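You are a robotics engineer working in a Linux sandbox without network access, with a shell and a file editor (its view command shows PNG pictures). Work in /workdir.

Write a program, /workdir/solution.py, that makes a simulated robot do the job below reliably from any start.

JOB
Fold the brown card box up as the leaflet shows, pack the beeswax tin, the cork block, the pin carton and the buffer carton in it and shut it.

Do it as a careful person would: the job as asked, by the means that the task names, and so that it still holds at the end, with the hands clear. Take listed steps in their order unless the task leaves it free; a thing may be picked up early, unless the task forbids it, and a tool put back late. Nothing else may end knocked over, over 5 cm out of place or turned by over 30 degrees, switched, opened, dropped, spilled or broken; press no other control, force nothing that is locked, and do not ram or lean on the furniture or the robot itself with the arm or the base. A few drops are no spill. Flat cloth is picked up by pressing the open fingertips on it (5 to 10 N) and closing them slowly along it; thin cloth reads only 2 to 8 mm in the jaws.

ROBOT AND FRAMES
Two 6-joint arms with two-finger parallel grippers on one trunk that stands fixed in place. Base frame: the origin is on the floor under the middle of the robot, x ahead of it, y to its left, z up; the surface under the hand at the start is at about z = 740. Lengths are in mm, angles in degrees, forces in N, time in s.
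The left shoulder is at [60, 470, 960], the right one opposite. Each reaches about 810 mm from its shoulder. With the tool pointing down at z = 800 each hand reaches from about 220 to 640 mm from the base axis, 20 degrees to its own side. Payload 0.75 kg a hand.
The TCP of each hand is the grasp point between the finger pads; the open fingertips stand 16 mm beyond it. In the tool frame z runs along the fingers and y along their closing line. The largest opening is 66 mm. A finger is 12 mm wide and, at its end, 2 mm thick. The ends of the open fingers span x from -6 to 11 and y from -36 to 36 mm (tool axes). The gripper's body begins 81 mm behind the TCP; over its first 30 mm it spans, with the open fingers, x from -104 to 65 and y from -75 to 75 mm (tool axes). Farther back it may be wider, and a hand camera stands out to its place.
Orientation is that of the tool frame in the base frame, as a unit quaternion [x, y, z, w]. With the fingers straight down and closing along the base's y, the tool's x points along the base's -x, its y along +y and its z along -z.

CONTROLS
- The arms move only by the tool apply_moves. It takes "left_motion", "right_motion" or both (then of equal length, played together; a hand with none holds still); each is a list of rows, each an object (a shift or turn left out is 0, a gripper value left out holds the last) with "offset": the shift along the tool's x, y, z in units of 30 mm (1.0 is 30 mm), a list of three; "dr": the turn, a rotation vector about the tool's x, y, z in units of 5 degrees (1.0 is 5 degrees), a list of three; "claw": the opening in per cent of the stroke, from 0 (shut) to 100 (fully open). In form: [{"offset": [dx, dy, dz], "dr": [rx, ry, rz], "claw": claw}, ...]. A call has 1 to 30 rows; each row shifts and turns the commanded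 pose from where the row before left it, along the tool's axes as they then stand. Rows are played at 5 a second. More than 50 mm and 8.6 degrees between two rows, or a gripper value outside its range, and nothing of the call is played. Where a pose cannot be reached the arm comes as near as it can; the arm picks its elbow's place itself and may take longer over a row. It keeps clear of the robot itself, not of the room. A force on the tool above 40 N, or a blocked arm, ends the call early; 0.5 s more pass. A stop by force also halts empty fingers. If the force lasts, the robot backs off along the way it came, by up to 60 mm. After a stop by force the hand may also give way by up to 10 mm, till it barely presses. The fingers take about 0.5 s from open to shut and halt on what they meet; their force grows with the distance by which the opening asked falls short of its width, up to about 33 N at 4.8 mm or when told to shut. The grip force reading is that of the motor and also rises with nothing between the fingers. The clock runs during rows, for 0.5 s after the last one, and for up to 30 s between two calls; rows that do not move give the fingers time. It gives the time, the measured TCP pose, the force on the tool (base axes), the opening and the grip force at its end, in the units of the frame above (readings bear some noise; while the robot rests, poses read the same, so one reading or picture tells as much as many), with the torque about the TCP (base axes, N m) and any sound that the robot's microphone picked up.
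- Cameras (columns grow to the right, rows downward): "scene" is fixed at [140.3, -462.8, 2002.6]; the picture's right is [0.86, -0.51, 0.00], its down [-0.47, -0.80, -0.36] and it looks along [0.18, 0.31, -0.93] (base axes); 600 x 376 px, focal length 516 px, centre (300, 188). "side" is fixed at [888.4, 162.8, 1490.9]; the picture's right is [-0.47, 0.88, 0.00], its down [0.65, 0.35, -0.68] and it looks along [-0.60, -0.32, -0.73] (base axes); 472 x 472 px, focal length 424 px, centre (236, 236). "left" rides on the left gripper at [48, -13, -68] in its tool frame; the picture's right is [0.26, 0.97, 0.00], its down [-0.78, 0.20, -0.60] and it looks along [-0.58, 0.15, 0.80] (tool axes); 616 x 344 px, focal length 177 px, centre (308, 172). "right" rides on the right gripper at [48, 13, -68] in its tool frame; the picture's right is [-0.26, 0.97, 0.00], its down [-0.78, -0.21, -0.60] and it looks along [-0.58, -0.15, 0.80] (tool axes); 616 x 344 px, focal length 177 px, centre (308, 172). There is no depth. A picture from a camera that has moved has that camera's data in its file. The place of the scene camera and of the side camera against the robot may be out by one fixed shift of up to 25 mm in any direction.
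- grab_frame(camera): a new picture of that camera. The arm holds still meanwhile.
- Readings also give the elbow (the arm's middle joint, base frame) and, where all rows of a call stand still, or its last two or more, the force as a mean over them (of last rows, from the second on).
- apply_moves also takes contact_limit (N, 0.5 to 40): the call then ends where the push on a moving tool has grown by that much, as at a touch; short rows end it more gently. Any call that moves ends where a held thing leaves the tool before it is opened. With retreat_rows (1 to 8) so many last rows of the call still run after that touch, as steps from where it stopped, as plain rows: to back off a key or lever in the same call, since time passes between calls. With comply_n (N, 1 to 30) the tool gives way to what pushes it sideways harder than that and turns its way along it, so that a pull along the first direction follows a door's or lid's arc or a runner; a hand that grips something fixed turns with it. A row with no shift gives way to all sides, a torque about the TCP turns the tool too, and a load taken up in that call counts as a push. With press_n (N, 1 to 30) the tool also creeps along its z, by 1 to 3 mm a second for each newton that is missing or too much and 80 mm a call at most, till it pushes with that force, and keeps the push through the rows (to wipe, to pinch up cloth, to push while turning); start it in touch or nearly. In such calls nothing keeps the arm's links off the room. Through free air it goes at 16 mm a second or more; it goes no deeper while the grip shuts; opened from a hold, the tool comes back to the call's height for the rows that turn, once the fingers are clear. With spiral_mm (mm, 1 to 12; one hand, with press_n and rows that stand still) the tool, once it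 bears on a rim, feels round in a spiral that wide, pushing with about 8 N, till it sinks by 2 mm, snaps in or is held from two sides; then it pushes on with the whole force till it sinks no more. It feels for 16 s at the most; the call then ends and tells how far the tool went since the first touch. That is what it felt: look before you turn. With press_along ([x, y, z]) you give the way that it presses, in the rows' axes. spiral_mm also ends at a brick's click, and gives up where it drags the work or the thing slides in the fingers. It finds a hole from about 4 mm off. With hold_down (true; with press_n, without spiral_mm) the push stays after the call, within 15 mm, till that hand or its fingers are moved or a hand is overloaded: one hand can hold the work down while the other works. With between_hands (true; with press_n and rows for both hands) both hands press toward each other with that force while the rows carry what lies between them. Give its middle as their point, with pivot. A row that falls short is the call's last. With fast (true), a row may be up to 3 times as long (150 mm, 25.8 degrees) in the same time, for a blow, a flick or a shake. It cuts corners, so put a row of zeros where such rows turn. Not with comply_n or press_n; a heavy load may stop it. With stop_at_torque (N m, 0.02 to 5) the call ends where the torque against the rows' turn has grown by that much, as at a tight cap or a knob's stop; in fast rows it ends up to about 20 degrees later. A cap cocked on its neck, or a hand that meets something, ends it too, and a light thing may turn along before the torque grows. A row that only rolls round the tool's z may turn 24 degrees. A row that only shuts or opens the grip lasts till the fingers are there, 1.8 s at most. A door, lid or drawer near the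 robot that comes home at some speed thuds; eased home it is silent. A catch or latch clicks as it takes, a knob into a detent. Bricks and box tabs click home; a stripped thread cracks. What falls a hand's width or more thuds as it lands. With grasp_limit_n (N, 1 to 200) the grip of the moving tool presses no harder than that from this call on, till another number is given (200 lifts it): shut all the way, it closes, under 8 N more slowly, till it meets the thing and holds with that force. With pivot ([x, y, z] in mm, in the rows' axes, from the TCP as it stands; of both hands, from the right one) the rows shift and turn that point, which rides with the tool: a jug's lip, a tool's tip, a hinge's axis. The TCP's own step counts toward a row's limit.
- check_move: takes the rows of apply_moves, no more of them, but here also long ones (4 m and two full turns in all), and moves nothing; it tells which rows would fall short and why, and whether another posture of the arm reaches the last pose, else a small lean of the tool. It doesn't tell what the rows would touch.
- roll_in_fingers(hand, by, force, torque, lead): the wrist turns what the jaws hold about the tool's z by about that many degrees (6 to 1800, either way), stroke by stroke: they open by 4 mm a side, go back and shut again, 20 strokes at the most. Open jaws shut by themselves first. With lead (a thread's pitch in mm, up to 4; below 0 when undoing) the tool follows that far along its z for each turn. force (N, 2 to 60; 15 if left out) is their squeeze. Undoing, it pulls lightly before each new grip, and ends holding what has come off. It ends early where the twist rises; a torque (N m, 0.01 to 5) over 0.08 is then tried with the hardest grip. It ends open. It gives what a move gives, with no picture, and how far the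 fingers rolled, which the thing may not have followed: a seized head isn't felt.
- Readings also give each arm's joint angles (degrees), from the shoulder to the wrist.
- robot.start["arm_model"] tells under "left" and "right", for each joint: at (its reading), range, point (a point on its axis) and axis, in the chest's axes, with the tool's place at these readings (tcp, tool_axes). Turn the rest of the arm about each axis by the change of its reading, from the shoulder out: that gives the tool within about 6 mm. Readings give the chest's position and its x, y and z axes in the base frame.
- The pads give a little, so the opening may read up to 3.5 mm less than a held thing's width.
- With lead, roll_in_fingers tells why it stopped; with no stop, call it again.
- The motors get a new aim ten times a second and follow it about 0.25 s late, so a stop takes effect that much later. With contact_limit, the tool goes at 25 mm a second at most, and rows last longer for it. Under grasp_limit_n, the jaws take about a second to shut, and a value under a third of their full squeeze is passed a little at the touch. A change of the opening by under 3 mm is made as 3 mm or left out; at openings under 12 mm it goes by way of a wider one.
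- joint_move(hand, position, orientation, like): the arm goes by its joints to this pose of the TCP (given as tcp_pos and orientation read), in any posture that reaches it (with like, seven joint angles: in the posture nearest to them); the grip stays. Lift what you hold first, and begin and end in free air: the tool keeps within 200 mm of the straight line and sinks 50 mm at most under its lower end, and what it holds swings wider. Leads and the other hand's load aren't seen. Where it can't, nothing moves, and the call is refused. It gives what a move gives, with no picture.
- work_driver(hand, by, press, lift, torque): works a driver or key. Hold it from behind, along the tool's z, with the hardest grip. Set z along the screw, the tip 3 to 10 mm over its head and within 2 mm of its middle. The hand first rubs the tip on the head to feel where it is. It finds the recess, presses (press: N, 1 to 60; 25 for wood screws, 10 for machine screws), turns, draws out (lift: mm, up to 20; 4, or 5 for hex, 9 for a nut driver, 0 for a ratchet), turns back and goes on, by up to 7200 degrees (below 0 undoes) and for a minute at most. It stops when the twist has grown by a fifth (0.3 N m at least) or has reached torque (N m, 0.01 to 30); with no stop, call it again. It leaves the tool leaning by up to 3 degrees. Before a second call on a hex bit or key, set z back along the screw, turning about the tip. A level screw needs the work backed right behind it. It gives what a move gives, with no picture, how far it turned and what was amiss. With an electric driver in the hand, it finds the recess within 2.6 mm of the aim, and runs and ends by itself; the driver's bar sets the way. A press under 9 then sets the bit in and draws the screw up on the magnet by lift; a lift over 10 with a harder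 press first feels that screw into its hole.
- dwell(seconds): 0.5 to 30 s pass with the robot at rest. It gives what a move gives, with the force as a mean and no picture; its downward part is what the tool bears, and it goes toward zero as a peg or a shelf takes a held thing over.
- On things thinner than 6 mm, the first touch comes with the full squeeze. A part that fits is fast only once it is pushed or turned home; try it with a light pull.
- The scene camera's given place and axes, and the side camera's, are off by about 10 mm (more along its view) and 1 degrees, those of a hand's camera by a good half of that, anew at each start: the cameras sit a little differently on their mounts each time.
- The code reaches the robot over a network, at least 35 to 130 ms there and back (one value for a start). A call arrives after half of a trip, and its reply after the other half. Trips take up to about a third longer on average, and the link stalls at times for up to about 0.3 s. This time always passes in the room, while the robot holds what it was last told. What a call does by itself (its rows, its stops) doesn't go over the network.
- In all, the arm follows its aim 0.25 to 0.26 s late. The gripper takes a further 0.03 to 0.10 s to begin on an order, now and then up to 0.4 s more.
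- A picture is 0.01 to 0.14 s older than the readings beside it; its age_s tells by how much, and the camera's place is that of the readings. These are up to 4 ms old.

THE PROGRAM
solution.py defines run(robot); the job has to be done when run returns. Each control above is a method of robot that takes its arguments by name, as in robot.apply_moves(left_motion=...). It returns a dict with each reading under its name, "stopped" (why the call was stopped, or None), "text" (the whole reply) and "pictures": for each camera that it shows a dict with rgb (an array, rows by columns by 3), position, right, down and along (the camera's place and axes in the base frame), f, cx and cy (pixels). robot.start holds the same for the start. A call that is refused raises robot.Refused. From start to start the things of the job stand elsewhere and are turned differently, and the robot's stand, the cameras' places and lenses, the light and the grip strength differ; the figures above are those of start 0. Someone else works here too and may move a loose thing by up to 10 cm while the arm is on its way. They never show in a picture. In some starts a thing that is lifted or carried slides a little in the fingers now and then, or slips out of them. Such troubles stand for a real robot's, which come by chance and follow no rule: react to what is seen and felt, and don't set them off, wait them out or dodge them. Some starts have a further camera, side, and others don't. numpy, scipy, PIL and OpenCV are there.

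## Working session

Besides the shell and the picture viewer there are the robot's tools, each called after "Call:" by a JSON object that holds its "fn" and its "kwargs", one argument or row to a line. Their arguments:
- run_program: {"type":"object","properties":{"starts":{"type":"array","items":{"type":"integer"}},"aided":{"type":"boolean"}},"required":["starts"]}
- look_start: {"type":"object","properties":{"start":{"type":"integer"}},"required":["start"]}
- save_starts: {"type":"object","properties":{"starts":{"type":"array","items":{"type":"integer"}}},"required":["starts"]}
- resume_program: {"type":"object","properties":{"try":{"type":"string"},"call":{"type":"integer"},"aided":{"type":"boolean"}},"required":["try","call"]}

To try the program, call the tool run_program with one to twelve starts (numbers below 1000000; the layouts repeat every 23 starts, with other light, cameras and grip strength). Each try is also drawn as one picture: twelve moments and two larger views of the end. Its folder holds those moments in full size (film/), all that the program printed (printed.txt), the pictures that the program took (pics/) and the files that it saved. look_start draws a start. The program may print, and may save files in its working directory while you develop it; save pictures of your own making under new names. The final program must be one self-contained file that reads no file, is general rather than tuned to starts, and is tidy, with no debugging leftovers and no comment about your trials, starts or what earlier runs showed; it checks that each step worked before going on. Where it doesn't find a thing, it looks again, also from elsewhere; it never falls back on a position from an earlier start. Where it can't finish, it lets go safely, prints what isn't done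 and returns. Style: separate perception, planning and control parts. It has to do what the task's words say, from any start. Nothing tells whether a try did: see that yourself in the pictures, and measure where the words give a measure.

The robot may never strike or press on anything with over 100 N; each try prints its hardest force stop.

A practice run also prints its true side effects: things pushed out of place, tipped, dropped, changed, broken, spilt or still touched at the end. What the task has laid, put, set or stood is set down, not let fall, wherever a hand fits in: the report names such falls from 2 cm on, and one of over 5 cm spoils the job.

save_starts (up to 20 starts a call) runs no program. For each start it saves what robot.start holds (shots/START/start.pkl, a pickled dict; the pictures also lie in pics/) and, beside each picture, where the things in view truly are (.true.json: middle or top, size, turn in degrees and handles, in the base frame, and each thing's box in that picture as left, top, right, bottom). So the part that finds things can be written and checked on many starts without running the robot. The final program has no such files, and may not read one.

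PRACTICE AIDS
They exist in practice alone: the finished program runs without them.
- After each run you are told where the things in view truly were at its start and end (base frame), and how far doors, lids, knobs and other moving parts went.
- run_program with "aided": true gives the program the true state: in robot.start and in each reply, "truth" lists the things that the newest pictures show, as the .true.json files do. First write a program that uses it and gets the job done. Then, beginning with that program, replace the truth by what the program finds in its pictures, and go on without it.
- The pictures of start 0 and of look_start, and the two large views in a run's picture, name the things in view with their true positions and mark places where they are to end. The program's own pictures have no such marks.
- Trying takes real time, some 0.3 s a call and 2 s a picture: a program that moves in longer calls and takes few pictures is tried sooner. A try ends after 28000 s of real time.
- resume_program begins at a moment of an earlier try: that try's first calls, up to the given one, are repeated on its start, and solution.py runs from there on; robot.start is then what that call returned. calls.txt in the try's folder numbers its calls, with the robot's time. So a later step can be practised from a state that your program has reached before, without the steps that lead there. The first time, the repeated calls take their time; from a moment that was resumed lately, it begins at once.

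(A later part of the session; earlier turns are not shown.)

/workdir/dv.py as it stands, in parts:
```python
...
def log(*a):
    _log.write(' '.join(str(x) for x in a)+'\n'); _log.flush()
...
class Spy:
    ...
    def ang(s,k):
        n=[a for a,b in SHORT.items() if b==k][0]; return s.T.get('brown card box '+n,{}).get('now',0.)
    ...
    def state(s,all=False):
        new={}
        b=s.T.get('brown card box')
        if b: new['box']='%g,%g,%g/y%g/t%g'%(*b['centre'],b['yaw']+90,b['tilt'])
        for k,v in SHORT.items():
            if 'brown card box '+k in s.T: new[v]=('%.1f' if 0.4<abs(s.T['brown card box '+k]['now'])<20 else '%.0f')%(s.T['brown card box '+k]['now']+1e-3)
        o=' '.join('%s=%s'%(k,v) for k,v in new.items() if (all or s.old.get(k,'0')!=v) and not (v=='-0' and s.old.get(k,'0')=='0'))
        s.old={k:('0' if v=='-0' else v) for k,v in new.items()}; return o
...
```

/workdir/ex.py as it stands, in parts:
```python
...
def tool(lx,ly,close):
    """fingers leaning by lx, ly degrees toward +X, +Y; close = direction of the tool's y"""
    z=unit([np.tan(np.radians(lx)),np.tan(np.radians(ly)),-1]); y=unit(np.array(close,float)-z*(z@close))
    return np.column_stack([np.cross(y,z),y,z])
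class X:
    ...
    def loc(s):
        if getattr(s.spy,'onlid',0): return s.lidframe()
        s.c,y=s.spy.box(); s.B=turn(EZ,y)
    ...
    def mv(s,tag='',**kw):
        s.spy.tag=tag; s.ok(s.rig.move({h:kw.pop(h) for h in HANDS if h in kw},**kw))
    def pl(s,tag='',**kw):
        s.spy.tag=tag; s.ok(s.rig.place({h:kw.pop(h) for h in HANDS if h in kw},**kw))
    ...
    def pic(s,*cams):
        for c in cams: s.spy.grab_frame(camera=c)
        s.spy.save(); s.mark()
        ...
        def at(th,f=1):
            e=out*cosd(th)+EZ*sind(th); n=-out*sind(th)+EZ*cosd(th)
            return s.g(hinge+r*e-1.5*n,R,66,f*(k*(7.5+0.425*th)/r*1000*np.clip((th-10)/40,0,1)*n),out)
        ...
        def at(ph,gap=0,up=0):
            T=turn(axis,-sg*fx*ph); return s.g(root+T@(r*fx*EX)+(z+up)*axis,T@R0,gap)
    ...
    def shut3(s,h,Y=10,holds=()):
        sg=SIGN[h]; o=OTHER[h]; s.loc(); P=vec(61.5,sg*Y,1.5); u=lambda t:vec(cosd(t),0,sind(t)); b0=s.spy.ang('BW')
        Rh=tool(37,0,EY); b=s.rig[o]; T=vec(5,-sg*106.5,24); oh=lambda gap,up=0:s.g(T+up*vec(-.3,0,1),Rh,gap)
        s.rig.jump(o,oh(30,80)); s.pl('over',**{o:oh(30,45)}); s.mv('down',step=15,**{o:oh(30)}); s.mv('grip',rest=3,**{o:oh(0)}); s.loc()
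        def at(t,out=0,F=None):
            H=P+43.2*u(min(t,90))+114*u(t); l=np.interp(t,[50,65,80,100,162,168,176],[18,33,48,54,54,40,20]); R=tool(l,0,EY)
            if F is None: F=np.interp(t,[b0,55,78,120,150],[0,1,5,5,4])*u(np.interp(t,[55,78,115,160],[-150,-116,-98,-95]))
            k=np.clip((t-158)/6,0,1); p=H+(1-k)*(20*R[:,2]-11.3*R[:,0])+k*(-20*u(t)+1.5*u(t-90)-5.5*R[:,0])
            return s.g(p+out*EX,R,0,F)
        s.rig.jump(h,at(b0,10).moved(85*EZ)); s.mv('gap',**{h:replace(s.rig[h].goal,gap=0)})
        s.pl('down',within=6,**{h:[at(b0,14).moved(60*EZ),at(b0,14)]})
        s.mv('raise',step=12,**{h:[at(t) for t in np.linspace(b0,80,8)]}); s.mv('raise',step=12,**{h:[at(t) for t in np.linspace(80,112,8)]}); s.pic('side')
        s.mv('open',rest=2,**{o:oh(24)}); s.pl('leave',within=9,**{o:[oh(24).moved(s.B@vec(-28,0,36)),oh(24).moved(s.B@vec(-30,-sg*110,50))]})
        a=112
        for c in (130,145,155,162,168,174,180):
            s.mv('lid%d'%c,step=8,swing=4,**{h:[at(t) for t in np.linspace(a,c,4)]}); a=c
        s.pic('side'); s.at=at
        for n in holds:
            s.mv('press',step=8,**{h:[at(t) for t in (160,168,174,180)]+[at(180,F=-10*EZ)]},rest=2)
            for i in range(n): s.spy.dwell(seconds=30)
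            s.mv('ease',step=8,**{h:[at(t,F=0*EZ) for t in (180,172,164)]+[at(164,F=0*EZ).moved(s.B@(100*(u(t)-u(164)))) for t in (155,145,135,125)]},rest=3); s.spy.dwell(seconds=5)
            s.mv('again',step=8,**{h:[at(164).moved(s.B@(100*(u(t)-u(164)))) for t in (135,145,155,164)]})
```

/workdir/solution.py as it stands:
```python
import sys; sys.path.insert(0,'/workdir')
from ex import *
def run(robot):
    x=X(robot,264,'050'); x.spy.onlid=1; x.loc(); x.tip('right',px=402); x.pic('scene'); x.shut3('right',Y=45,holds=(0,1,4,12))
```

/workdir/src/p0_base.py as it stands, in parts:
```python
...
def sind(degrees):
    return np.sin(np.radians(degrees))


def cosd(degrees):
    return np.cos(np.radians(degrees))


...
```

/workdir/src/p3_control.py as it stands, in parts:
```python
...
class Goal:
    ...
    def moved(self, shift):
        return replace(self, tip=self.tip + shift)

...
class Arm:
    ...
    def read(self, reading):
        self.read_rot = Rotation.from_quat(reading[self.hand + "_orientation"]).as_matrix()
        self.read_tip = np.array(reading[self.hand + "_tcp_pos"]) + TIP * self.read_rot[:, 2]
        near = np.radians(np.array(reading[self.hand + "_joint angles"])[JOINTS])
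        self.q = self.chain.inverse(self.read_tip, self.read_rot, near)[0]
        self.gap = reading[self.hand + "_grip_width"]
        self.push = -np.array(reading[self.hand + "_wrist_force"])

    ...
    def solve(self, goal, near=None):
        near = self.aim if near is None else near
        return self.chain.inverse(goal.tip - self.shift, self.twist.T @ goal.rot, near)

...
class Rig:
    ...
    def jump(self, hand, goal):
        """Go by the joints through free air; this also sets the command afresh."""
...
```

Call:
{"fn": "resume_program", "kwargs": {
  "try": "050_start18",
  "call": 264,
  "aided": true
}}

```text
start 18: the program crashed; ended at 853 s after 34 calls; force stops 1, the hardest at 41 N; side effects: care box lid is still touched; picture: runs/053_start18/film.png
truly, at the start (base frame, mm): brown card box middle [319.0, -54.0, 741.0], turned -85.0 degrees; beeswax tin middle [325.0, 183.0, 758.0], turned 134.0 degrees; brown card box inside top [321.0, -54.0, 743.0], turned -85.0 degrees; cork block middle [385.0, 240.0, 758.0], turned 142.0 degrees; pin carton middle [312.0, -390.0, 758.0], turned 54.0 degrees; buffer carton middle [384.0, -433.0, 758.0], turned 65.0 degrees; brown card box left side middle [308.0, 74.0, 741.0], turned to 0.0 degrees (shut 90.0, open 0.0); brown card box left back ear middle [391.0, 80.0, 741.0], turned to 0.0 degrees (shut 90.0, open 0.0); brown card box left front ear middle [223.0, 67.0, 741.0], turned to -0.0 degrees (shut 90.0, open 0.0); finish goods board middle [360.0, 216.0, 744.0], turned 134.0 degrees; brown card box right side middle [330.0, -182.0, 741.0], turned to 0.0 degrees (shut 90.0, open 0.0); brown card box left lid wing middle [473.0, 77.0, 741.0], turned to 0.0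 degrees (shut 90.0, open 0.0); brown card box back wall middle [402.0, -47.0, 741.0], turned to -0.0 degrees (shut 90.0, open 0.0); brown card box right back ear middle [412.0, -174.0, 741.0], turned to 0.0 degrees (shut 90.0, open 0.0); brown card box right front ear middle [245.0, -188.0, 741.0], turned to -0.0 degrees (shut 90.0, open 0.0); brown card box front wall middle [236.0, -61.0, 741.0], turned to -0.0 degrees (shut 90.0, open 0.0)
truly, at the end (base frame, mm): brown card box middle [348.0, -71.0, 741.0], turned -88.0 degrees; beeswax tin middle [325.0, 183.0, 758.0], turned 134.0 degrees; brown card box inside top [350.0, -71.0, 743.0], turned -88.0 degrees; cork block middle [385.0, 240.0, 758.0], turned 142.0 degrees; pin carton middle [312.0, -390.0, 758.0], turned 54.0 degrees; buffer carton middle [384.0, -433.0, 758.0], turned 65.0 degrees; brown card box lid flap middle [349.0, -71.0, 856.0], turned to 100.2 degrees (shut 90.0, open 0.0); brown card box lid middle [395.0, -70.0, 825.0], turned to 64.8 degrees (shut 90.0, open 0.0); brown card box right lid wing middle [384.0, -172.0, 817.0], turned to 88.1 degrees (shut 90.0, open 0.0); brown card box wall top middle [290.0, -73.0, 785.0], turned to 79.9 degrees (shut 90.0, open 0.0); finish goods board middle [360.0, 216.0, 744.0], turned 134.0 degrees; brown card box right back ear middle [404.0, -152.0, 764.0], turned to 102.1 degrees (shut 90.0, open 0.0); brown card box right side middle [352.0, -178.0, 763.0], turned to 88.4 degrees (shut 90.0, open 0.0); brown card box left side middle [344.0, 36.0, 763.0], turned to 89.5 degrees (shut 90.0, open 0.0); brown card box inner wall middle [293.0, -73.0, 765.0], turned to 99.0 degrees (shut 90.0, open 0.0); brown card box back wall middle [420.0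, -69.0, 761.0], turned to 62.9 degrees (shut 90.0, open 0.0)
truly, parts that move: brown card box left side turns from 90 (shut) to 0 (open) degrees: 0 at the start, 0 to 89.5 on the way, 89.5 at the end; brown card box left back ear turns from 90 (shut) to 0 (open) degrees: 0 at the start, 0 to 90.1 on the way, 90.1 at the end; brown card box left front ear turns from 90 (shut) to 0 (open) degrees: -0 at the start, -0 to -0 on the way, -0 at the end; brown card box right side turns from 90 (shut) to 0 (open) degrees: 0 at the start, 0 to 89.5 on the way, 88.4 at the end; brown card box left lid wing turns from 90 (shut) to 0 (open) degrees: 0 at the start, 0 to 99.8 on the way, 99.7 at the end; brown card box back wall turns from 90 (shut) to 0 (open) degrees: -0 at the start, -0 to 90.6 on the way, 62.9 at the end; brown card box right back ear turns from 90 (shut) to 0 (open) degrees: 0 at the start, 0 to 102.1 on the way, 102.1 at the end; brown card box right front ear turns from 90 (shut) to 0 (open) degrees: -0 at the start, -0 to -0 on the way, -0 at the end
Traceback (most recent call last):
  File "solution.py", line 4, in run
    x=X(robot,264,'050'); x.spy.onlid=1; x.loc(); x.tip('right',px=402); x.pic('scene'); x.shut3('right',Y=45,holds=(0,1,4,12))
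                                                                                         ~~~~~~~^^^^^^^^^^^^^^^^^^^^^^^^^^^^^^^
  File "/workdir/ex.py", line 357, in shut3
    s.mv('again',step=8,**{h:[at(164).moved(s.B@(100*(u(t)-u(164)))) for t in (135,145,155,164)]})
    ~~~~^^^^^^^^^^^^^^^^^^^^^^^^^^^^^^^^^^^^^^^^^^^^^^^^^^^^^^^^^^^^^^^^^^^^^^^^^^^^^^^^^^^^^^^^^^
  File "/workdir/ex.py", line 25, in mv
    s.spy.tag=tag; s.ok(s.rig.move({h:kw.pop(h) for h in HANDS if h in kw},**kw))
                   ~~~~^^^^^^^^^^^^^^^^^^^^^^^^^^^^^^^^^^^^^^^^^^^^^^^^^^^^^^^^^^
  File "/workdir/ex.py", line 29, in ok
    if not v: s.pic('scene','left','right'); raise Failed('stopped')
                                             ^^^^^^^^^^^^^^^^^^^^^^^
p0_base.Failed: stopped
```

```bash
cd /workdir; ./L | grep -v '^#[0-9]*   |  $' | tail -42 | cut -c1-170
```

```text
#265 over R(203,-50,63) e(0.1,-0.2,-0.9) P(-3,-2,2) w31  | box=285,-64,782/y8/t42 LS=89 RS=89 LFE=90 RFE=90 LBE=84 RBE=88 FW=89 WT=80 IW=99 BW=42 FLAP=100 LW=100 RW=93 
#266 down R(212,-51,14) e(-2.2,-0.5,-1.5) P(4,2,-2) w31  |  
#267 grip R(214,-50,14) e(-0.7,-0.2,-0.9) P(3,2,-2) w2  | box=283,-65,782/y8/t41 FLAP=102 
#268 tip R(233,-59,116) e(-0.5,0.7,-1.5) P(-4,-3,3) w2  | box=351,-64,742/y6/t0 LBE=85 BW=45 FLAP=103 
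#269 open R(233,-60,118) e(-0.7,0.3,0.3) P(-3,-4,3) w30  | box=352,-65,741/y7/t0 FLAP=101 
#270 up R(191,-58,146) e(-0.3,1.6,1.2) P(-2,-2,3) w30  |  
#271  pic scene |  
#272  L(-21,110,98) e(-113.5,-73.0,-50.4) P(0,-3,-0)   |  
#273 over L(-9,107,67) e(-0.6,0.3,-1.5) P(1,-2,-2) w30  |  
#274 down L(4,105,25) e(-1.4,-1.5,0.9) P(0,-3,-2) w30  |  
#275 grip L(3,105,24) e(-1.9,-2.3,-0.1) P(1,-3,-2) w2  | box=354,-66,742/y8/t0 
#276  R(195,-45,172) e(89.1,2.1,27.8) P(6,3,2) w30  | box=355,-66,743/y8/t0 
#277 gap R(194,-45,167) e(-0.8,0.2,-5.5) P(-5,-4,-1)   |  
#278 down R(202,-45,94) e(-0.7,-0.6,-3.3) P(-2,-0,-0)   |  
#279 raise R(107,-43,150) e(-4.6,0.2,-1.1) P(-3,-3,-2)   | box=354,-66,742/y7/t0 LBE=88 BW=76 LID=4.5 
#280 raise R(41,-44,148) e(-1.8,-0.2,0.3) P(-1,-1,-3)   | box=354,-67,742/y7/t0 LBE=90 RBE=90 BW=91 LID=17.5 
#281  pic side |  
#282 open L(3,107,24) e(-0.2,-0.2,0.5) P(0,-4,-2) w24  | box=354,-67,741/y7/t0 LID=17.6 
#283 leave L(-30,215,74) e(-0.9,-2.0,0.2) P(0,3,1) w24  | LID=17.8 
#284 lid130 R(1,-45,126) e(-4.3,2.0,-3.8) P(1,0,-7)   | box=359,-63,741/y8/t0 LID=40 
#285 lid145 R(-19,-46,104) e(-4.1,0.5,-4.0) P(1,1,-4)   | box=360,-64,741/y8/t0 LID=55 
#286 lid155 R(-28,-48,86) e(-2.3,-2.2,-4.7) P(-2,0,-3)   | LID=66 FLAP=100 
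#287 lid162 R(-32,-48,75) e(-1.8,-1.9,-3.6) P(-1,-0,-3)   | LID=73 
#288 lid168 R(-35,-45,68) e(-2.6,1.2,-1.2) P(-1,-1,2)   | LID=78 
#289 lid174 R(-33,-45,57) e(-1.5,-0.0,-1.4) P(2,2,-2)   | box=359,-66,742/y7/t0 LID=85 
#290 lid180 R(-31,-45,47) e(-2.0,-0.9,-1.5) P(-0,-0,-4)   | box=357,-67,741/y7/t0 LID=90 
#291  pic side |  
#292 press R(-32,-45,42) e(-4.7,-3.8,-5.9) P(-1,-1,-4)   | box=356,-71,741/y6/t0 LID=93 
#293 ease R(21,-38,132) e(-1.3,0.7,1.6) P(-0,-0,3)   | box=350,-71,741/y2/t0 LS=90 RS=90 RBE=88 BW=65 LID=60 
#294   | box=349,-70,741/y2/t0 BW=61 LID=63 
#295 again R(15,-37,130) e(28.6,5.5,53.9) P(0,-1,-3)   | box=348,-71,741/y2/t0 RS=88 RBE=102 BW=63 LID=65 RW=88 stopped in row 11 (right hand): the force on the tool pass
#296  pic scene |  
#297  pic left |  
#298  pic right |  
```

```bash
cd /workdir; python3 - <<'E'
s=open('/workdir/ex.py').read()
i=s.rindex("            s.mv('again'")
s=s[:i]
open('/workdir/ex.py','w').write(s)
E
sed -i 's/holds=(0,1,4,12)/holds=(12,)/' solution.py
```

```text
(no output)
```

Call:
{"fn": "resume_program", "kwargs": {
  "try": "050_start18",
  "call": 264,
  "aided": true
}}

```text
start 18: the program crashed; ended at 802 s after 8 calls; force stops 0; side effects: none; picture: runs/054_start18/film.png
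truly, at the start (base frame, mm): brown card box middle [319.0, -54.0, 741.0], turned -85.0 degrees; beeswax tin middle [325.0, 183.0, 758.0], turned 134.0 degrees; brown card box inside top [321.0, -54.0, 743.0], turned -85.0 degrees; cork block middle [385.0, 240.0, 758.0], turned 142.0 degrees; pin carton middle [312.0, -390.0, 758.0], turned 54.0 degrees; buffer carton middle [384.0, -433.0, 758.0], turned 65.0 degrees; brown card box left side middle [308.0, 74.0, 741.0], turned to 0.0 degrees (shut 90.0, open 0.0); brown card box left back ear middle [391.0, 80.0, 741.0], turned to 0.0 degrees (shut 90.0, open 0.0); brown card box left front ear middle [223.0, 67.0, 741.0], turned to -0.0 degrees (shut 90.0, open 0.0); finish goods board middle [360.0, 216.0, 744.0], turned 134.0 degrees; brown card box right side middle [330.0, -182.0, 741.0], turned to 0.0 degrees (shut 90.0, open 0.0); brown card box left lid wing middle [473.0, 77.0, 741.0], turned to 0.0 degrees (shut 90.0, open 0.0); brown card box back wall middle [402.0, -47.0, 741.0], turned to -0.0 degrees (shut 90.0, open 0.0); brown card box right back ear middle [412.0, -174.0, 741.0], turned to 0.0 degrees (shut 90.0, open 0.0); brown card box right front ear middle [245.0, -188.0, 741.0], turned to -0.0 degrees (shut 90.0, open 0.0); brown card box front wall middle [236.0, -61.0, 741.0], turned to -0.0 degrees (shut 90.0, open 0.0)
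truly, at the end (base frame, mm): brown card box middle [352.0, -66.0, 741.0], turned -83.0 degrees; beeswax tin middle [325.0, 183.0, 758.0], turned 134.0 degrees; brown card box inside top [354.0, -66.0, 743.0], turned -83.0 degrees; cork block middle [385.0, 240.0, 758.0], turned 142.0 degrees; pin carton middle [312.0, -390.0, 758.0], turned 54.0 degrees; buffer carton middle [384.0, -433.0, 758.0], turned 65.0 degrees; brown card box lid flap middle [508.0, -46.0, 862.0], turned to 100.8 degrees (shut 90.0, open 0.0); brown card box right lid wing middle [486.0, -151.0, 825.0], turned to 92.8 degrees (shut 90.0, open 0.0); brown card box lid middle [483.0, -50.0, 812.0], turned to 0.1 degrees (shut 90.0, open 0.0); brown card box left lid wing middle [461.0, 48.0, 825.0], turned to 99.8 degrees (shut 90.0, open 0.0); brown card box right back ear middle [421.0, -141.0, 764.0], turned to 87.6 degrees (shut 90.0, open 0.0); brown card box back wall middle [428.0, -56.0, 757.0], turned to 45.3 degrees (shut 90.0, open 0.0); brown card box right side middle [366.0, -172.0, 763.0], turned to 88.5 degrees (shut 90.0, open 0.0); brown card box left back ear middle [402.0, 24.0, 764.0], turned to 84.8 degrees (shut 90.0, open 0.0); brown card box left side middle [339.0, 40.0, 763.0], turned to 88.5 degrees (shut 90.0, open 0.0); finish goods board middle [360.0, 216.0, 744.0], turned 134.0 degrees
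truly, parts that move: brown card box left side turns from 90 (shut) to 0 (open) degrees: 0 at the start, 0 to 88.5 on the way, 88.5 at the end; brown card box left back ear turns from 90 (shut) to 0 (open) degrees: 0 at the start, 0 to 84.8 on the way, 84.8 at the end; brown card box left front ear turns from 90 (shut) to 0 (open) degrees: -0 at the start, -0 to -0 on the way, -0 at the end; brown card box right side turns from 90 (shut) to 0 (open) degrees: 0 at the start, 0 to 88.5 on the way, 88.5 at the end; brown card box left lid wing turns from 90 (shut) to 0 (open) degrees: 0 at the start, 0 to 99.8 on the way, 99.8 at the end; brown card box back wall turns from 90 (shut) to 0 (open) degrees: -0 at the start, -0 to 45.3 on the way, 45.3 at the end; brown card box right back ear turns from 90 (shut) to 0 (open) degrees: 0 at the start, 0 to 87.6 on the way, 87.6 at the end; brown card box right front ear turns from 90 (shut) to 0 (open) degrees: -0 at the start, -0 to -0 on the way, -0 at the end
Traceback (most recent call last):
  File "solution.py", line 4, in run
    x=X(robot,264,'050'); x.spy.onlid=1; x.loc(); x.tip('right',px=402); x.pic('scene'); x.shut3('right',Y=45,holds=(12,))
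                                                                                         ~~~~~~~^^^^^^^^^^^^^^^^^^^^^^^^^^
  File "/workdir/ex.py", line 339, in shut3
    s.rig.jump(o,oh(30,80)); s.pl('over',**{o:oh(30,45)}); s.mv('down',step=15,**{o:oh(30)}); s.mv('grip',rest=3,**{o:oh(0)}); s.loc()
    ~~~~~~~~~~^^^^^^^^^^^^^
  File "/workdir/src/p3_control.py", line 188, in jump
    self.take(self.robot.joint_move(
              ~~~~~~~~~~~~~~~~~~~~~^
  File "/workdir/dv.py", line 35, in call
    r=fn(**kw); s.n+=1; s.upd(r); o='#%d %s'%(s.n,s.tag); s.tag=''
Refused: it found no way there; nothing moved
```

```bash
cd /workdir; ./L | grep -v '^#[0-9]*   |  $' | tail -8 | cut -c1-170
```

```text
#265 over R(203,-50,63) e(-0.1,-0.1,-0.9) P(-5,-3,2) w31  | box=285,-64,782/y8/t42 LS=89 RS=89 LFE=90 RFE=90 LBE=84 RBE=88 FW=89 WT=80 IW=99 BW=42 FLAP=100 LW=100 RW=93 
#266 down R(212,-50,14) e(-2.2,-0.2,-1.2) P(4,2,-2) w31  |  
#267 grip R(213,-50,14) e(-0.8,-0.2,-1.6) P(3,2,-2) w2  | box=283,-65,782/y8/t42 FLAP=102 
#268 tip R(234,-59,117) e(0.4,0.7,-0.6) P(-4,-4,2) w2  | box=351,-66,743/y7/t1 LBE=85 BW=45 
#269 open R(234,-60,118) e(0.4,0.1,0.1) P(-3,-3,2) w30  | box=352,-66,741/y7/t0 FLAP=101 
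#270 up R(191,-58,146) e(0.1,1.7,1.6) P(-3,-2,3) w30  |  
#271  pic scene |  
```

```bash
cd /workdir; python3 - <<'E'
s=open('/workdir/ex.py').read()
s=s.replace("s.rig.jump(o,oh(30,80))","s.pl('far',within=9,**{o:oh(30,80)})").replace("s.rig.jump(h,at(b0,10).moved(85*EZ)); s.mv('gap',**{h:replace(s.rig[h].goal,gap=0)})\n        s.pl('down',within=6,**{h:[at(b0,14)","s.pl('far',within=9,**{h:[s.rig[h].goal.moved(30*EZ),at(b0,10).moved(85*EZ)]})\n        s.pl('down',within=6,**{h:[at(b0,14)")
open('/workdir/ex.py','w').write(s)
E
```

```text
(no output)
```

Call:
{"fn": "resume_program", "kwargs": {
  "try": "050_start18",
  "call": 264,
  "aided": true
}}

```text
start 18: the program ran to its end; ended at 1218 s after 41 calls; force stops 0; side effects: care box lid is still touched; picture: runs/055_start18/film.png
truly, at the start (base frame, mm): brown card box middle [319.0, -54.0, 741.0], turned -85.0 degrees; beeswax tin middle [325.0, 183.0, 758.0], turned 134.0 degrees; brown card box inside top [321.0, -54.0, 743.0], turned -85.0 degrees; cork block middle [385.0, 240.0, 758.0], turned 142.0 degrees; pin carton middle [312.0, -390.0, 758.0], turned 54.0 degrees; buffer carton middle [384.0, -433.0, 758.0], turned 65.0 degrees; brown card box left side middle [308.0, 74.0, 741.0], turned to 0.0 degrees (shut 90.0, open 0.0); brown card box left back ear middle [391.0, 80.0, 741.0], turned to 0.0 degrees (shut 90.0, open 0.0); brown card box left front ear middle [223.0, 67.0, 741.0], turned to -0.0 degrees (shut 90.0, open 0.0); finish goods board middle [360.0, 216.0, 744.0], turned 134.0 degrees; brown card box right side middle [330.0, -182.0, 741.0], turned to 0.0 degrees (shut 90.0, open 0.0); brown card box left lid wing middle [473.0, 77.0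, 741.0], turned to 0.0 degrees (shut 90.0, open 0.0); brown card box back wall middle [402.0, -47.0, 741.0], turned to -0.0 degrees (shut 90.0, open 0.0); brown card box right back ear middle [412.0, -174.0, 741.0], turned to 0.0 degrees (shut 90.0, open 0.0); brown card box right front ear middle [245.0, -188.0, 741.0], turned to -0.0 degrees (shut 90.0, open 0.0); brown card box front wall middle [236.0, -61.0, 741.0], turned to -0.0 degrees (shut 90.0, open 0.0)
truly, at the end (base frame, mm): brown card box middle [349.0, -70.0, 741.0], turned -87.0 degrees; beeswax tin middle [325.0, 183.0, 758.0], turned 134.0 degrees; brown card box inside top [351.0, -70.0, 743.0], turned -87.0 degrees; cork block middle [385.0, 240.0, 758.0], turned 142.0 degrees; pin carton middle [312.0, -390.0, 758.0], turned 54.0 degrees; buffer carton middle [384.0, -433.0, 758.0], turned 65.0 degrees; brown card box lid flap middle [358.0, -70.0, 862.0], turned to 100.3 degrees (shut 90.0, open 0.0); brown card box lid middle [401.0, -68.0, 827.0], turned to 62.0 degrees (shut 90.0, open 0.0); brown card box right lid wing middle [391.0, -170.0, 820.0], turned to 90.4 degrees (shut 90.0, open 0.0); brown card box left side middle [344.0, 36.0, 763.0], turned to 89.6 degrees (shut 90.0, open 0.0); finish goods board middle [360.0, 216.0, 744.0], turned 134.0 degrees; brown card box right back ear middle [412.0, -150.0, 763.0], turned to 88.1 degrees (shut 90.0, open 0.0); brown card box wall top middle [291.0, -73.0, 785.0], turned to 80.2 degrees (shut 90.0, open 0.0); brown card box right side middle [354.0, -177.0, 763.0], turned to 89.6 degrees (shut 90.0, open 0.0); brown card box back wall middle [421.0, -67.0, 760.0], turned to 60.8 degrees (shut 90.0, open 0.0); brown card box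 left lid wing middle [382.0, 31.0, 821.0], turned to 99.4 degrees (shut 90.0, open 0.0)
truly, parts that move: brown card box left side turns from 90 (shut) to 0 (open) degrees: 0 at the start, 0 to 89.6 on the way, 89.6 at the end; brown card box left back ear turns from 90 (shut) to 0 (open) degrees: 0 at the start, 0 to 90.1 on the way, 90.1 at the end; brown card box left front ear turns from 90 (shut) to 0 (open) degrees: -0 at the start, -0 to -0 on the way, -0 at the end; brown card box right side turns from 90 (shut) to 0 (open) degrees: 0 at the start, 0 to 89.6 on the way, 89.6 at the end; brown card box left lid wing turns from 90 (shut) to 0 (open) degrees: 0 at the start, 0 to 99.8 on the way, 99.4 at the end; brown card box back wall turns from 90 (shut) to 0 (open) degrees: -0 at the start, -0 to 90.6 on the way, 60.8 at the end; brown card box right back ear turns from 90 (shut) to 0 (open) degrees: 0 at the start, 0 to 90.1 on the way, 88.1 at the end; brown card box right front ear turns from 90 (shut) to 0 (open) degrees: -0 at the start, -0 to -0 on the way, -0 at the end
```

```bash
cd /workdir; ./L | grep -v '^#[0-9]*   |  $' | tail -8 | cut -c1-170
```

```text
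#293   | FLAP=103 
#294   | box=352,-73,741/y6/t0 LID=94 FLAP=105 
#295   | FLAP=106 RW=92 
#296   | RW=91 
#297   | box=353,-73,741/y6/t0 
#303   | RW=90 
#304 ease R(23,-40,134) e(0.8,3.0,3.0) P(-0,-0,2)   | box=350,-70,741/y3/t0 RBE=88 BW=63 LID=61 FLAP=100 LW=99 
#305   | box=349,-70,741/y3/t0 BW=61 LID=62 
```

```bash
cd /workdir; for r in 044 050; do ./L $r | grep -E 'flat|arc' | cut -c1-150; done; cat col.py | head -60
```

```text
#235 arc135 R(166.0,-71.9,18.7) e(-8.7,12.7,-2.2) P(0,2,-3)   | RW=151 
#247 flat R(190,-51,16) e(-10.8,-0.6,-7.5) P(-8,-3,0)   | FLAP=158 
#248 flat R(187,-48,12) e(-4.0,1.6,3.1) P(3,4,-21)   | FLAP=168 
#259 flat L(172,85,22) e(2.0,-1.0,-1.0) P(2,-6,-1)   | LW=133 
#260 flat L(171,75,8) e(1.5,-1.0,-1.7) P(2,-2,-4)   | LW=163 
import sys; sys.path.insert(0,'/workdir/src')
from p1_model import *
NAMES={'LS':'left side','RS':'right side','LFE':'left front ear','RFE':'right front ear','LBE':'left back ear','RBE':'right back ear','FW':'front wall','WT':'wall top','IW':'inner wall','BW':'back wall','LID':'lid','FLAP':'flap','LW':'left wing','RW':'right wing'}
BACK={v:k for k,v in NAMES.items()}
def tool(lx,ly,close):
    z=unit([np.tan(np.radians(lx)),np.tan(np.radians(ly)),-1]); y=unit(np.array(close,float)-z*(z@close))
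    return np.column_stack([np.cross(y,z),y,z])
def boxpts(x,y,h,st=4):
    ax=[np.linspace(a,b,int(abs(b-a)/st)+2) for a,b in(x,y,h)]; G=np.stack(np.meshgrid(*ax,indexing='ij'),-1)
    m=np.zeros(G.shape[:3],bool); m[[0,-1]]=m[:,[0,-1]]=True; m[:,:,[0,-1]]=True
    return G[m]*[1,1,-1]
def grip(gap):
    P={}
    for n,s in(('f+',1),('f-',-1)):
        o=[]
        for h in np.arange(0,87,2.):
            w=min(5.5+.287*h,25); o.append(boxpts((-w,w),(gap/2+.07*h,gap/2+2+.42*h),(h,h),2))
        o=np.vstack(o); w=np.minimum(5.5-.287*o[:,2],25)
        o=o[(abs(abs(o[:,0])-w)<1e-6)|(abs(o[:,1]-gap/2+.07*o[:,2])<1e-6)|(abs(o[:,1]-gap/2-2+.42*o[:,2])<1e-6)]
        P[n]=np.unique(o,axis=0)*[1,s,1]
    P['body']=boxpts((-37,37),(-77,77),(87,120)); P['cam']=boxpts((40,65),(-25,25),(86,110)); P['d405']=boxpts((-105,-60),(-22,22),(103,155)); P['wrist']=boxpts((-60,37),(-35,35),(120,230))
    return P
def pdist(p,outline):
    o=outline; a=o; b=np.roll(o,-1,0); d=b-a
    t=np.clip(np.einsum('nij,ij->ni',p[:,None,:2]-a,d)/(d*d).sum(1),0,1); e=np.linalg.norm(p[:,None,:2]-a-t[...,None]*d,axis=2).min(1)
    r=p[:,None,:2]-a; cr=d[:,0]*r[...,1]-d[:,1]*r[...,0]; ins=(cr>0).all(1)|(cr<0).all(1)
    dz=abs(p[:,2]-1.5)-1.5
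    return np.where(ins,dz,np.hypot(e,np.maximum(dz,0)))
def cloud(tip,R,gap,finger=None):
    tip=np.array(tip,float)
    if finger is not None: tip=tip-np.sign(R[:,1]@finger)*gap/2*R[:,1]
    return {n:p@R.T+tip for n,p in grip(gap).items()}
def check(C,ang={},xb=330,lim=15,pose=None,other=None):
    F=panel_frames({NAMES[k]:v for k,v in ang.items()}); out=[]
    for n,p in C.items():
        q=p if pose is None else (p-pose[1])@pose[0]
        for k,pan in PANELS.items():
            R,t=F[k]; d=pdist((q-t)@R,pan.outline).min()
            if d<lim: out.append('%s/%s %.0f'%(n,BACK.get(k,k),d))
        dx=p[:,0]-(180-xb); dz=np.maximum(46-p[:,2],p[:,2]-110); d=np.where((dx<0)&(dz<0),np.maximum(dx,dz),np.hypot(np.maximum(dx,0),np.maximum(dz,0))).min()
        if d<lim+10: out.append('%s/PLAT %.0f'%(n,d))
        if p[:,2].min()<lim and n[0]!='f': out.append('%s/TABLE %.0f'%(n,p[:,2].min()))
    if other:
        from scipy.spatial import cKDTree
        T=cKDTree(np.vstack(list(other.values())))
        for n,p in C.items():
            d=T.query(p)[0].min()
            if d<lim+15: out.append('%s/HAND %.0f'%(n,d))
    return ', '.join(out)
```

```bash
cd /workdir; cat >> ex.py <<'E'
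    def unflap(s,h,Y=50,px=402,to=32):
        sg=SIGN[h]; o=OTHER[h]; P=vec(61.5,sg*Y,1.5); u=lambda t:vec(cosd(t),0,sind(t)); fl=s.spy.ang('FLAP')+3; p0=(s.c+s.B@vec(61.5,0,0))[0]
        def at(t,gap=0,up=0,f=fl):
            return s.g(P+156*u(t)+(14+up)*u(t+f),tool(t+f-90,0,sg*EX),gap).moved(np.interp(t,[10,44],[0,px-p0])*EX)
        s.pl('over',**{h:at(0,30,50)}); s.mv('down',step=15,**{h:at(0,30)}); s.mv('grip',rest=3,**{h:at(0)})
        s.mv('tip',step=15,**{h:[at(t) for t in np.linspace(0,44,8)]})
        s.mv('turn',**{h:[at(52,f=85)]})
        s.spy.onlid=0; c0,B0=s.c,s.B; s.pic('scene'); s.loc()
        Rh=tool(37,0,EY); T=vec(5,-sg*106.5,24); oh=lambda gap,up=0:s.g(T+up*vec(-.3,0,1),Rh,gap)
        s.pl('far',within=9,**{o:oh(30,80)}); s.pl('over',**{o:oh(30,45)}); s.mv('down',step=15,**{o:oh(30)}); s.mv('grip',rest=3,**{o:oh(0)}); s.c,s.B=c0,B0
        s.mv('unbend',**{h:[at(60,f=60),at(68,f=to)]}); s.spy.dwell(seconds=20)
        s.mv('back',**{h:[at(50,f=58)]}); s.mv('open',rest=2,**{h:at(50,30,f=58)}); s.pl('up',within=9,**{h:at(50,30,50,f=58)}); s.pic('side'); s.loc()
    def shut4(s,h,Y=20,r=19,M=0.22,Yb=0):
        sg=SIGN[h]; o=OTHER[h]; s.loc(); P=vec(61.5,sg*Y,1.5); u=lambda t:vec(cosd(t),0,sind(t)); b0=s.spy.ang('BW'); f0=s.spy.ang('FLAP'); s.spy.finger={}
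        def at(b,l,f,F=None,off=0,k=1):
            t=b+l; H=P+43.2*u(b); G=H+112.8*u(t); n=u(t+f+90); C=G+r*u(t+f)-1.5*n
            if F is None:
                A=np.array([[-(C-q)[2],(C-q)[0]] for q in (H,G)])/1000; v=np.linalg.solve(A,[M*(0.7+0.3*l/90),M*min((f-f0)/(100-f0),1)]); F=k*vec(v[0],0,v[1])
            R=tool(np.interp(t,[50,110,160],[0,20,32]),-sg*np.interp(t,[50,110],[28,0]),EY); x=R[:,0]*np.sign(R[0,0])
            return s.g(C-off*n-5.5*x*np.clip((x@n)/0.2,-1,1),R,0,F)
        s.pl('over',**{h:[at(b0,0,f0,0*EZ,10).moved(50*EZ),at(b0,0,f0,0*EZ,10)]})
        s.mv('raise',step=12,**{h:[at(b,0.08*(b-b0),f0+2,np.interp(b,[b0,78],[0,1.5])*u(b+90)) for b in np.linspace(b0,78,6)]})
        s.mv('raise',step=12,**{h:[at(90,8,f0+5,2.5*u(-140)),at(90,20,f0+8,3.5*u(-115))]})
        s.pic('side')
        g=s.rig[o].goal; s.mv('open',rest=2,**{o:replace(g,gap=24)}); g=s.rig[o].goal
        s.pl('leave',within=9,**{o:[g.moved(s.B@vec(-28,0,36)),g.moved(s.B@vec(-30,-sg*110,60))]})
        s.mv('lid',step=10,**{h:[at(90,l,f0+np.interp(l,[20,50],[8,12])) for l in (30,40,50)]})
        Rb=tool(5,12*sg,EY); bk=lambda dx,up=0,F=(0,0,0):s.g(vec(72+dx,Yb,20+up),Rb,66,F)
        s.pl('round',within=9,**{o:[s.g((70,-sg*210,130),Rb,66),bk(25,70).moved(s.B@(-sg*100*EY)),bk(25,70)]}); s.pl('down',**{o:bk(12)}); s.pic('side')
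        s.mv('stop',step=4,**{o:bk(0)})
        def both(l,f,k=1):
            g=at(90,l,f,k=k); fx=(s.B.T@g.force)[0]; return g,bk(0,0,(-fx,0,-0.3*fx))
        pts=[(50,f0+12),(58,78),(64,90),(69,101),(72,104),(76,104),(80,103)]
        for a,b in zip(pts,pts[1:]):
            G=[both(*(np.array(a)+(np.array(b)-np.array(a))*t)) for t in (.33,.66,1)]
            s.mv('in%d'%b[0],step=6,**{h:[g[0] for g in G],o:[g[1] for g in G]})
        s.pic('side'); g=replace(s.rig[h].goal,force=np.zeros(3))
        s.mv('ease',step=6,**{h:[g,g.moved(s.B@vec(-14,0,6))],o:bk(0)}); s.pic('side')
        top=lambda z,F=0:s.g((-35,sg*Y,z),tool(25,0,EY),0,(0,0,-F))
        s.pl('top',within=9,**{h:[g.moved(s.B@vec(-20,0,40)),top(85)]})
        s.mv('press',step=5,**{h:[top(65),top(55,5),top(48,10)]},rest=2); s.pic('side')
        s.mv('up',**{h:[top(50),top(110)]}); s.mv('up',**{o:[bk(15),bk(15,90)]}); s.spy.dwell(seconds=30); s.pic('side')
E
cat > solution.py <<'E'
import sys; sys.path.insert(0,'/workdir')
from ex import *
def run(robot):
    x=X(robot,264,'050'); x.spy.onlid=1; x.loc(); x.unflap('right'); x.shut4('right')
E
```

```text
(no output)
```

Call:
{"fn": "resume_program", "kwargs": {
  "try": "050_start18",
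  "call": 264,
  "aided": true
}}

```text
start 18: the program crashed; ended at 849 s after 25 calls; force stops 0; side effects: none; picture: runs/056_start18/film.png
truly, at the start (base frame, mm): brown card box middle [319.0, -54.0, 741.0], turned -85.0 degrees; beeswax tin middle [325.0, 183.0, 758.0], turned 134.0 degrees; brown card box inside top [321.0, -54.0, 743.0], turned -85.0 degrees; cork block middle [385.0, 240.0, 758.0], turned 142.0 degrees; pin carton middle [312.0, -390.0, 758.0], turned 54.0 degrees; buffer carton middle [384.0, -433.0, 758.0], turned 65.0 degrees; brown card box left side middle [308.0, 74.0, 741.0], turned to 0.0 degrees (shut 90.0, open 0.0); brown card box left back ear middle [391.0, 80.0, 741.0], turned to 0.0 degrees (shut 90.0, open 0.0); brown card box left front ear middle [223.0, 67.0, 741.0], turned to -0.0 degrees (shut 90.0, open 0.0); finish goods board middle [360.0, 216.0, 744.0], turned 134.0 degrees; brown card box right side middle [330.0, -182.0, 741.0], turned to 0.0 degrees (shut 90.0, open 0.0); brown card box left lid wing middle [473.0, 77.0, 741.0], turned to 0.0 degrees (shut 90.0, open 0.0); brown card box back wall middle [402.0, -47.0, 741.0], turned to -0.0 degrees (shut 90.0, open 0.0); brown card box right back ear middle [412.0, -174.0, 741.0], turned to 0.0 degrees (shut 90.0, open 0.0); brown card box right front ear middle [245.0, -188.0, 741.0], turned to -0.0 degrees (shut 90.0, open 0.0); brown card box front wall middle [236.0, -61.0, 741.0], turned to -0.0 degrees (shut 90.0, open 0.0)
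truly, at the end (base frame, mm): brown card box middle [344.0, -72.0, 741.0], turned -81.0 degrees; beeswax tin middle [325.0, 183.0, 758.0], turned 134.0 degrees; brown card box inside top [346.0, -72.0, 743.0], turned -81.0 degrees; cork block middle [385.0, 240.0, 758.0], turned 142.0 degrees; pin carton middle [312.0, -390.0, 758.0], turned 54.0 degrees; buffer carton middle [384.0, -433.0, 758.0], turned 65.0 degrees; brown card box wall top middle [287.0, -81.0, 785.0], turned to 79.9 degrees (shut 90.0, open 0.0); brown card box inner wall middle [290.0, -80.0, 765.0], turned to 99.0 degrees (shut 90.0, open 0.0); brown card box front wall middle [283.0, -81.0, 763.0], turned to 89.4 degrees (shut 90.0, open 0.0); brown card box left side middle [328.0, 34.0, 763.0], turned to 88.5 degrees (shut 90.0, open 0.0); brown card box right side middle [361.0, -178.0, 763.0], turned to 88.5 degrees (shut 90.0, open 0.0); finish goods board middle [360.0, 216.0, 744.0], turned 134.0 degrees; brown card box right back ear middle [416.0, -144.0, 764.0], turned to 87.5 degrees (shut 90.0, open 0.0); brown card box back wall middle [420.0, -60.0, 757.0], turned to 44.7 degrees (shut 90.0, open 0.0); brown card box left back ear middle [391.0, 19.0, 764.0], turned to 84.6 degrees (shut 90.0, open 0.0); brown card box lid middle [475.0, -51.0, 812.0], turned to 0.3 degrees (shut 90.0, open 0.0)
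truly, parts that move: brown card box left side turns from 90 (shut) to 0 (open) degrees: 0 at the start, 0 to 88.5 on the way, 88.5 at the end; brown card box left back ear turns from 90 (shut) to 0 (open) degrees: 0 at the start, 0 to 87.1 on the way, 84.6 at the end; brown card box left front ear turns from 90 (shut) to 0 (open) degrees: -0 at the start, -0 to -0 on the way, -0 at the end; brown card box right side turns from 90 (shut) to 0 (open) degrees: 0 at the start, 0 to 88.5 on the way, 88.5 at the end; brown card box left lid wing turns from 90 (shut) to 0 (open) degrees: 0 at the start, 0 to 99.8 on the way, 99.8 at the end; brown card box back wall turns from 90 (shut) to 0 (open) degrees: -0 at the start, -0 to 64.8 on the way, 44.7 at the end; brown card box right back ear turns from 90 (shut) to 0 (open) degrees: 0 at the start, 0 to 87.6 on the way, 87.5 at the end; brown card box right front ear turns from 90 (shut) to 0 (open) degrees: -0 at the start, -0 to -0 on the way, -0 at the end
Traceback (most recent call last):
  File "solution.py", line 4, in run
    x=X(robot,264,'050'); x.spy.onlid=1; x.loc(); x.unflap('right'); x.shut4('right')
                                                                     ~~~~~~~^^^^^^^^^
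  File "/workdir/ex.py", line 385, in shut4
    s.pl('round',within=9,**{o:[s.g((70,-sg*210,130),Rb,66),bk(25,70).moved(s.B@(-sg*100*EY)),bk(25,70)]}); s.pl('down',**{o:bk(12)}); s.pic('side')
    ~~~~^^^^^^^^^^^^^^^^^^^^^^^^^^^^^^^^^^^^^^^^^^^^^^^^^^^^^^^^^^^^^^^^^^^^^^^^^^^^^^^^^^^^^^^^^^^^^^^^^^
  File "/workdir/ex.py", line 27, in pl
    s.spy.tag=tag; s.ok(s.rig.place({h:kw.pop(h) for h in HANDS if h in kw},**kw))
                        ~~~~~~~~~~~^^^^^^^^^^^^^^^^^^^^^^^^^^^^^^^^^^^^^^^^^^^^^^
  File "/workdir/src/p3_control.py", line 242, in place
    done = self.move(paths, **options)
  File "/workdir/src/p3_control.py", line 204, in move
    left = self.play(stages, step, swing, rest, options)
  File "/workdir/src/p3_control.py", line 219, in play
    added = self.add_rows(rows, {h: starts[h].toward(ends[h], k / count) for h in ends})
  File "/workdir/src/p3_control.py", line 232, in add_rows
    ends = {hand: self[hand].command_for(goal) for hand, goal in goals.items()}
                  ~~~~~~~~~~~~~~~~~~~~~~^^^^^^
  File "/workdir/src/p3_control.py", line 120, in command_for
    raise Failed(f"the {self.hand} hand cannot reach {np.round(goal.tip)}")
p0_base.Failed: the left hand cannot reach [440. -57. 830.]
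```

```bash
cd /workdir; ./L | grep -v '^#[0-9]*   |  $' | tail -52 | cut -c1-190
```

```text
#265 over R(203,-50,63) e(-0.1,-0.1,-0.9) P(-5,-3,2) w31  | box=285,-64,782/y8/t42 LS=89 RS=89 LFE=90 RFE=90 LBE=84 RBE=88 FW=89 WT=80 IW=99 BW=42 FLAP=100 LW=100 RW=93 
#266 down R(212,-50,14) e(-2.2,-0.2,-1.2) P(4,2,-2) w31  |  
#267 grip R(213,-50,14) e(-0.8,-0.2,-1.6) P(3,2,-2) w2  | box=283,-65,782/y8/t42 FLAP=102 
#268 tip R(233,-59,116) e(-0.5,1.1,-1.0) P(-4,-4,2) w2  | box=351,-64,742/y7/t0 LBE=85 BW=45 
#269 turn R(219,-58,134) e(0.4,1.6,0.1) P(0,-1,4) w2  | box=340,-70,746/y8/t3 BW=46 FLAP=88 
#270  pic scene |  
#271 far L(-22,103,108) e(-1.8,-2.4,4.0) P(1,-3,-1) w30  | box=341,-69,746/y8/t3 
#272 over L(-8,105,70) e(2.3,-1.1,0.9) P(-0,0,-1) w30  | box=342,-69,746/y8/t3 
#273 down L(4,103,24) e(1.3,-2.5,0.3) P(-1,-4,-1) w30  | box=342,-69,747/y8/t3 
#274 grip L(3,106,24) e(1.5,-3.8,-0.3) P(0,-1,-1) w2  | box=344,-73,747/y8/t2 BW=48 LID=0.5 FLAP=87 
#275 unbend R(121,-47,161) e(3.1,-3.7,0.9) P(3,4,0) w2  | box=342,-72,743/y8/t2 LBE=87 BW=65 LID=0.9 FLAP=32 
#276   | box=343,-72,743/y8/t1 LID=1.1 
#277 back R(158,-49,136) e(2.1,-3.2,1.7) P(2,2,-2) w2  | box=343,-72,743/y9/t1 LBE=85 BW=48 FLAP=57 
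#278 open R(157,-48,133) e(1.6,-1.9,-1.0) P(5,3,-0) w30  | BW=47 LID=0.9 
#279 up R(141,-47,183) e(1.2,-1.2,1.4) P(-1,-0,2) w30  | box=344,-72,743/y9/t1 
#280  pic side |  
#281 over R(176,-22,133) e(-3.8,-1.8,-4.5) P(-1,-1,-1)   |  
#282  R(177,-21,132) e(-2.8,-1.0,-4.8) P(5,2,-0)   |  
#283  R(179,-19,135) e(-0.9,0.6,-2.2) P(6,2,-0)   |  
#284 raise R(81,-14,176) e(0.2,6.2,6.3) P(-5,-4,-0)   | FLAP=71 
#285 raise R(6,-13,157) e(-2.7,6.4,1.3) P(-4,-4,1)   | box=345,-72,743/y9/t1 
#286  pic side |  
#287 open L(5,105,21) e(1.4,-4.0,-2.7) P(-0,-1,0) w24  | box=344,-72,741/y9/t0 BW=45 LID=0 
#288 leave L(-25,215,84) e(1.8,-3.8,0.1) P(-0,3,2) w24  |  
#289 lid R(-37,-17,112) e(6.3,2.9,3.3) P(-1,-1,-3)   |  
```

```bash
cd /workdir; python3 - <<'E'
s=open('/workdir/ex.py').read()
s=s.replace("s.mv('unbend',**{h:[at(60,f=60),at(68,f=to)]})","s.mv('unbend',**{h:[at(60,f=60),at(80,f=to)]})").replace("px=402,to=32","px=402,to=0")
s=s.replace("s.pl('up',within=9,**{h:at(50,30,50,f=58)}); s.pic('side'); s.loc()","s.pl('up',within=9,**{h:at(50,30,50,f=58)}); s.spy.dwell(seconds=5); s.pic('side',h); s.loc()")
s=s.replace("def shut4(s,h,Y=20,r=19,M=0.22,Yb=0)","def shut4(s,h,Y=-30,r=19,M=0.22,Yb=40)").replace("Rb=tool(5,12*sg,EY)","Rb=tool(3,14*sg,EY)")
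s=s.replace("np.interp(l,[20,50],[8,12])) for l in (30,40,50)","np.interp(l,[20,56],[8,13])) for l in (30,40,50,56)").replace("pts=[(50,f0+12),(58,78),(64,90)","pts=[(56,f0+13),(60,80),(65,91)")
open('/workdir/ex.py','w').write(s)
E
cat > solution.py <<'E'
import sys; sys.path.insert(0,'/workdir')
from ex import *
def run(robot):
    x=X(robot,264,'050'); x.spy.onlid=1; x.loc(); x.unflap('right'); log(x.spy.state(True)); x.shut4('right')
E
```

```text
(no output)
```

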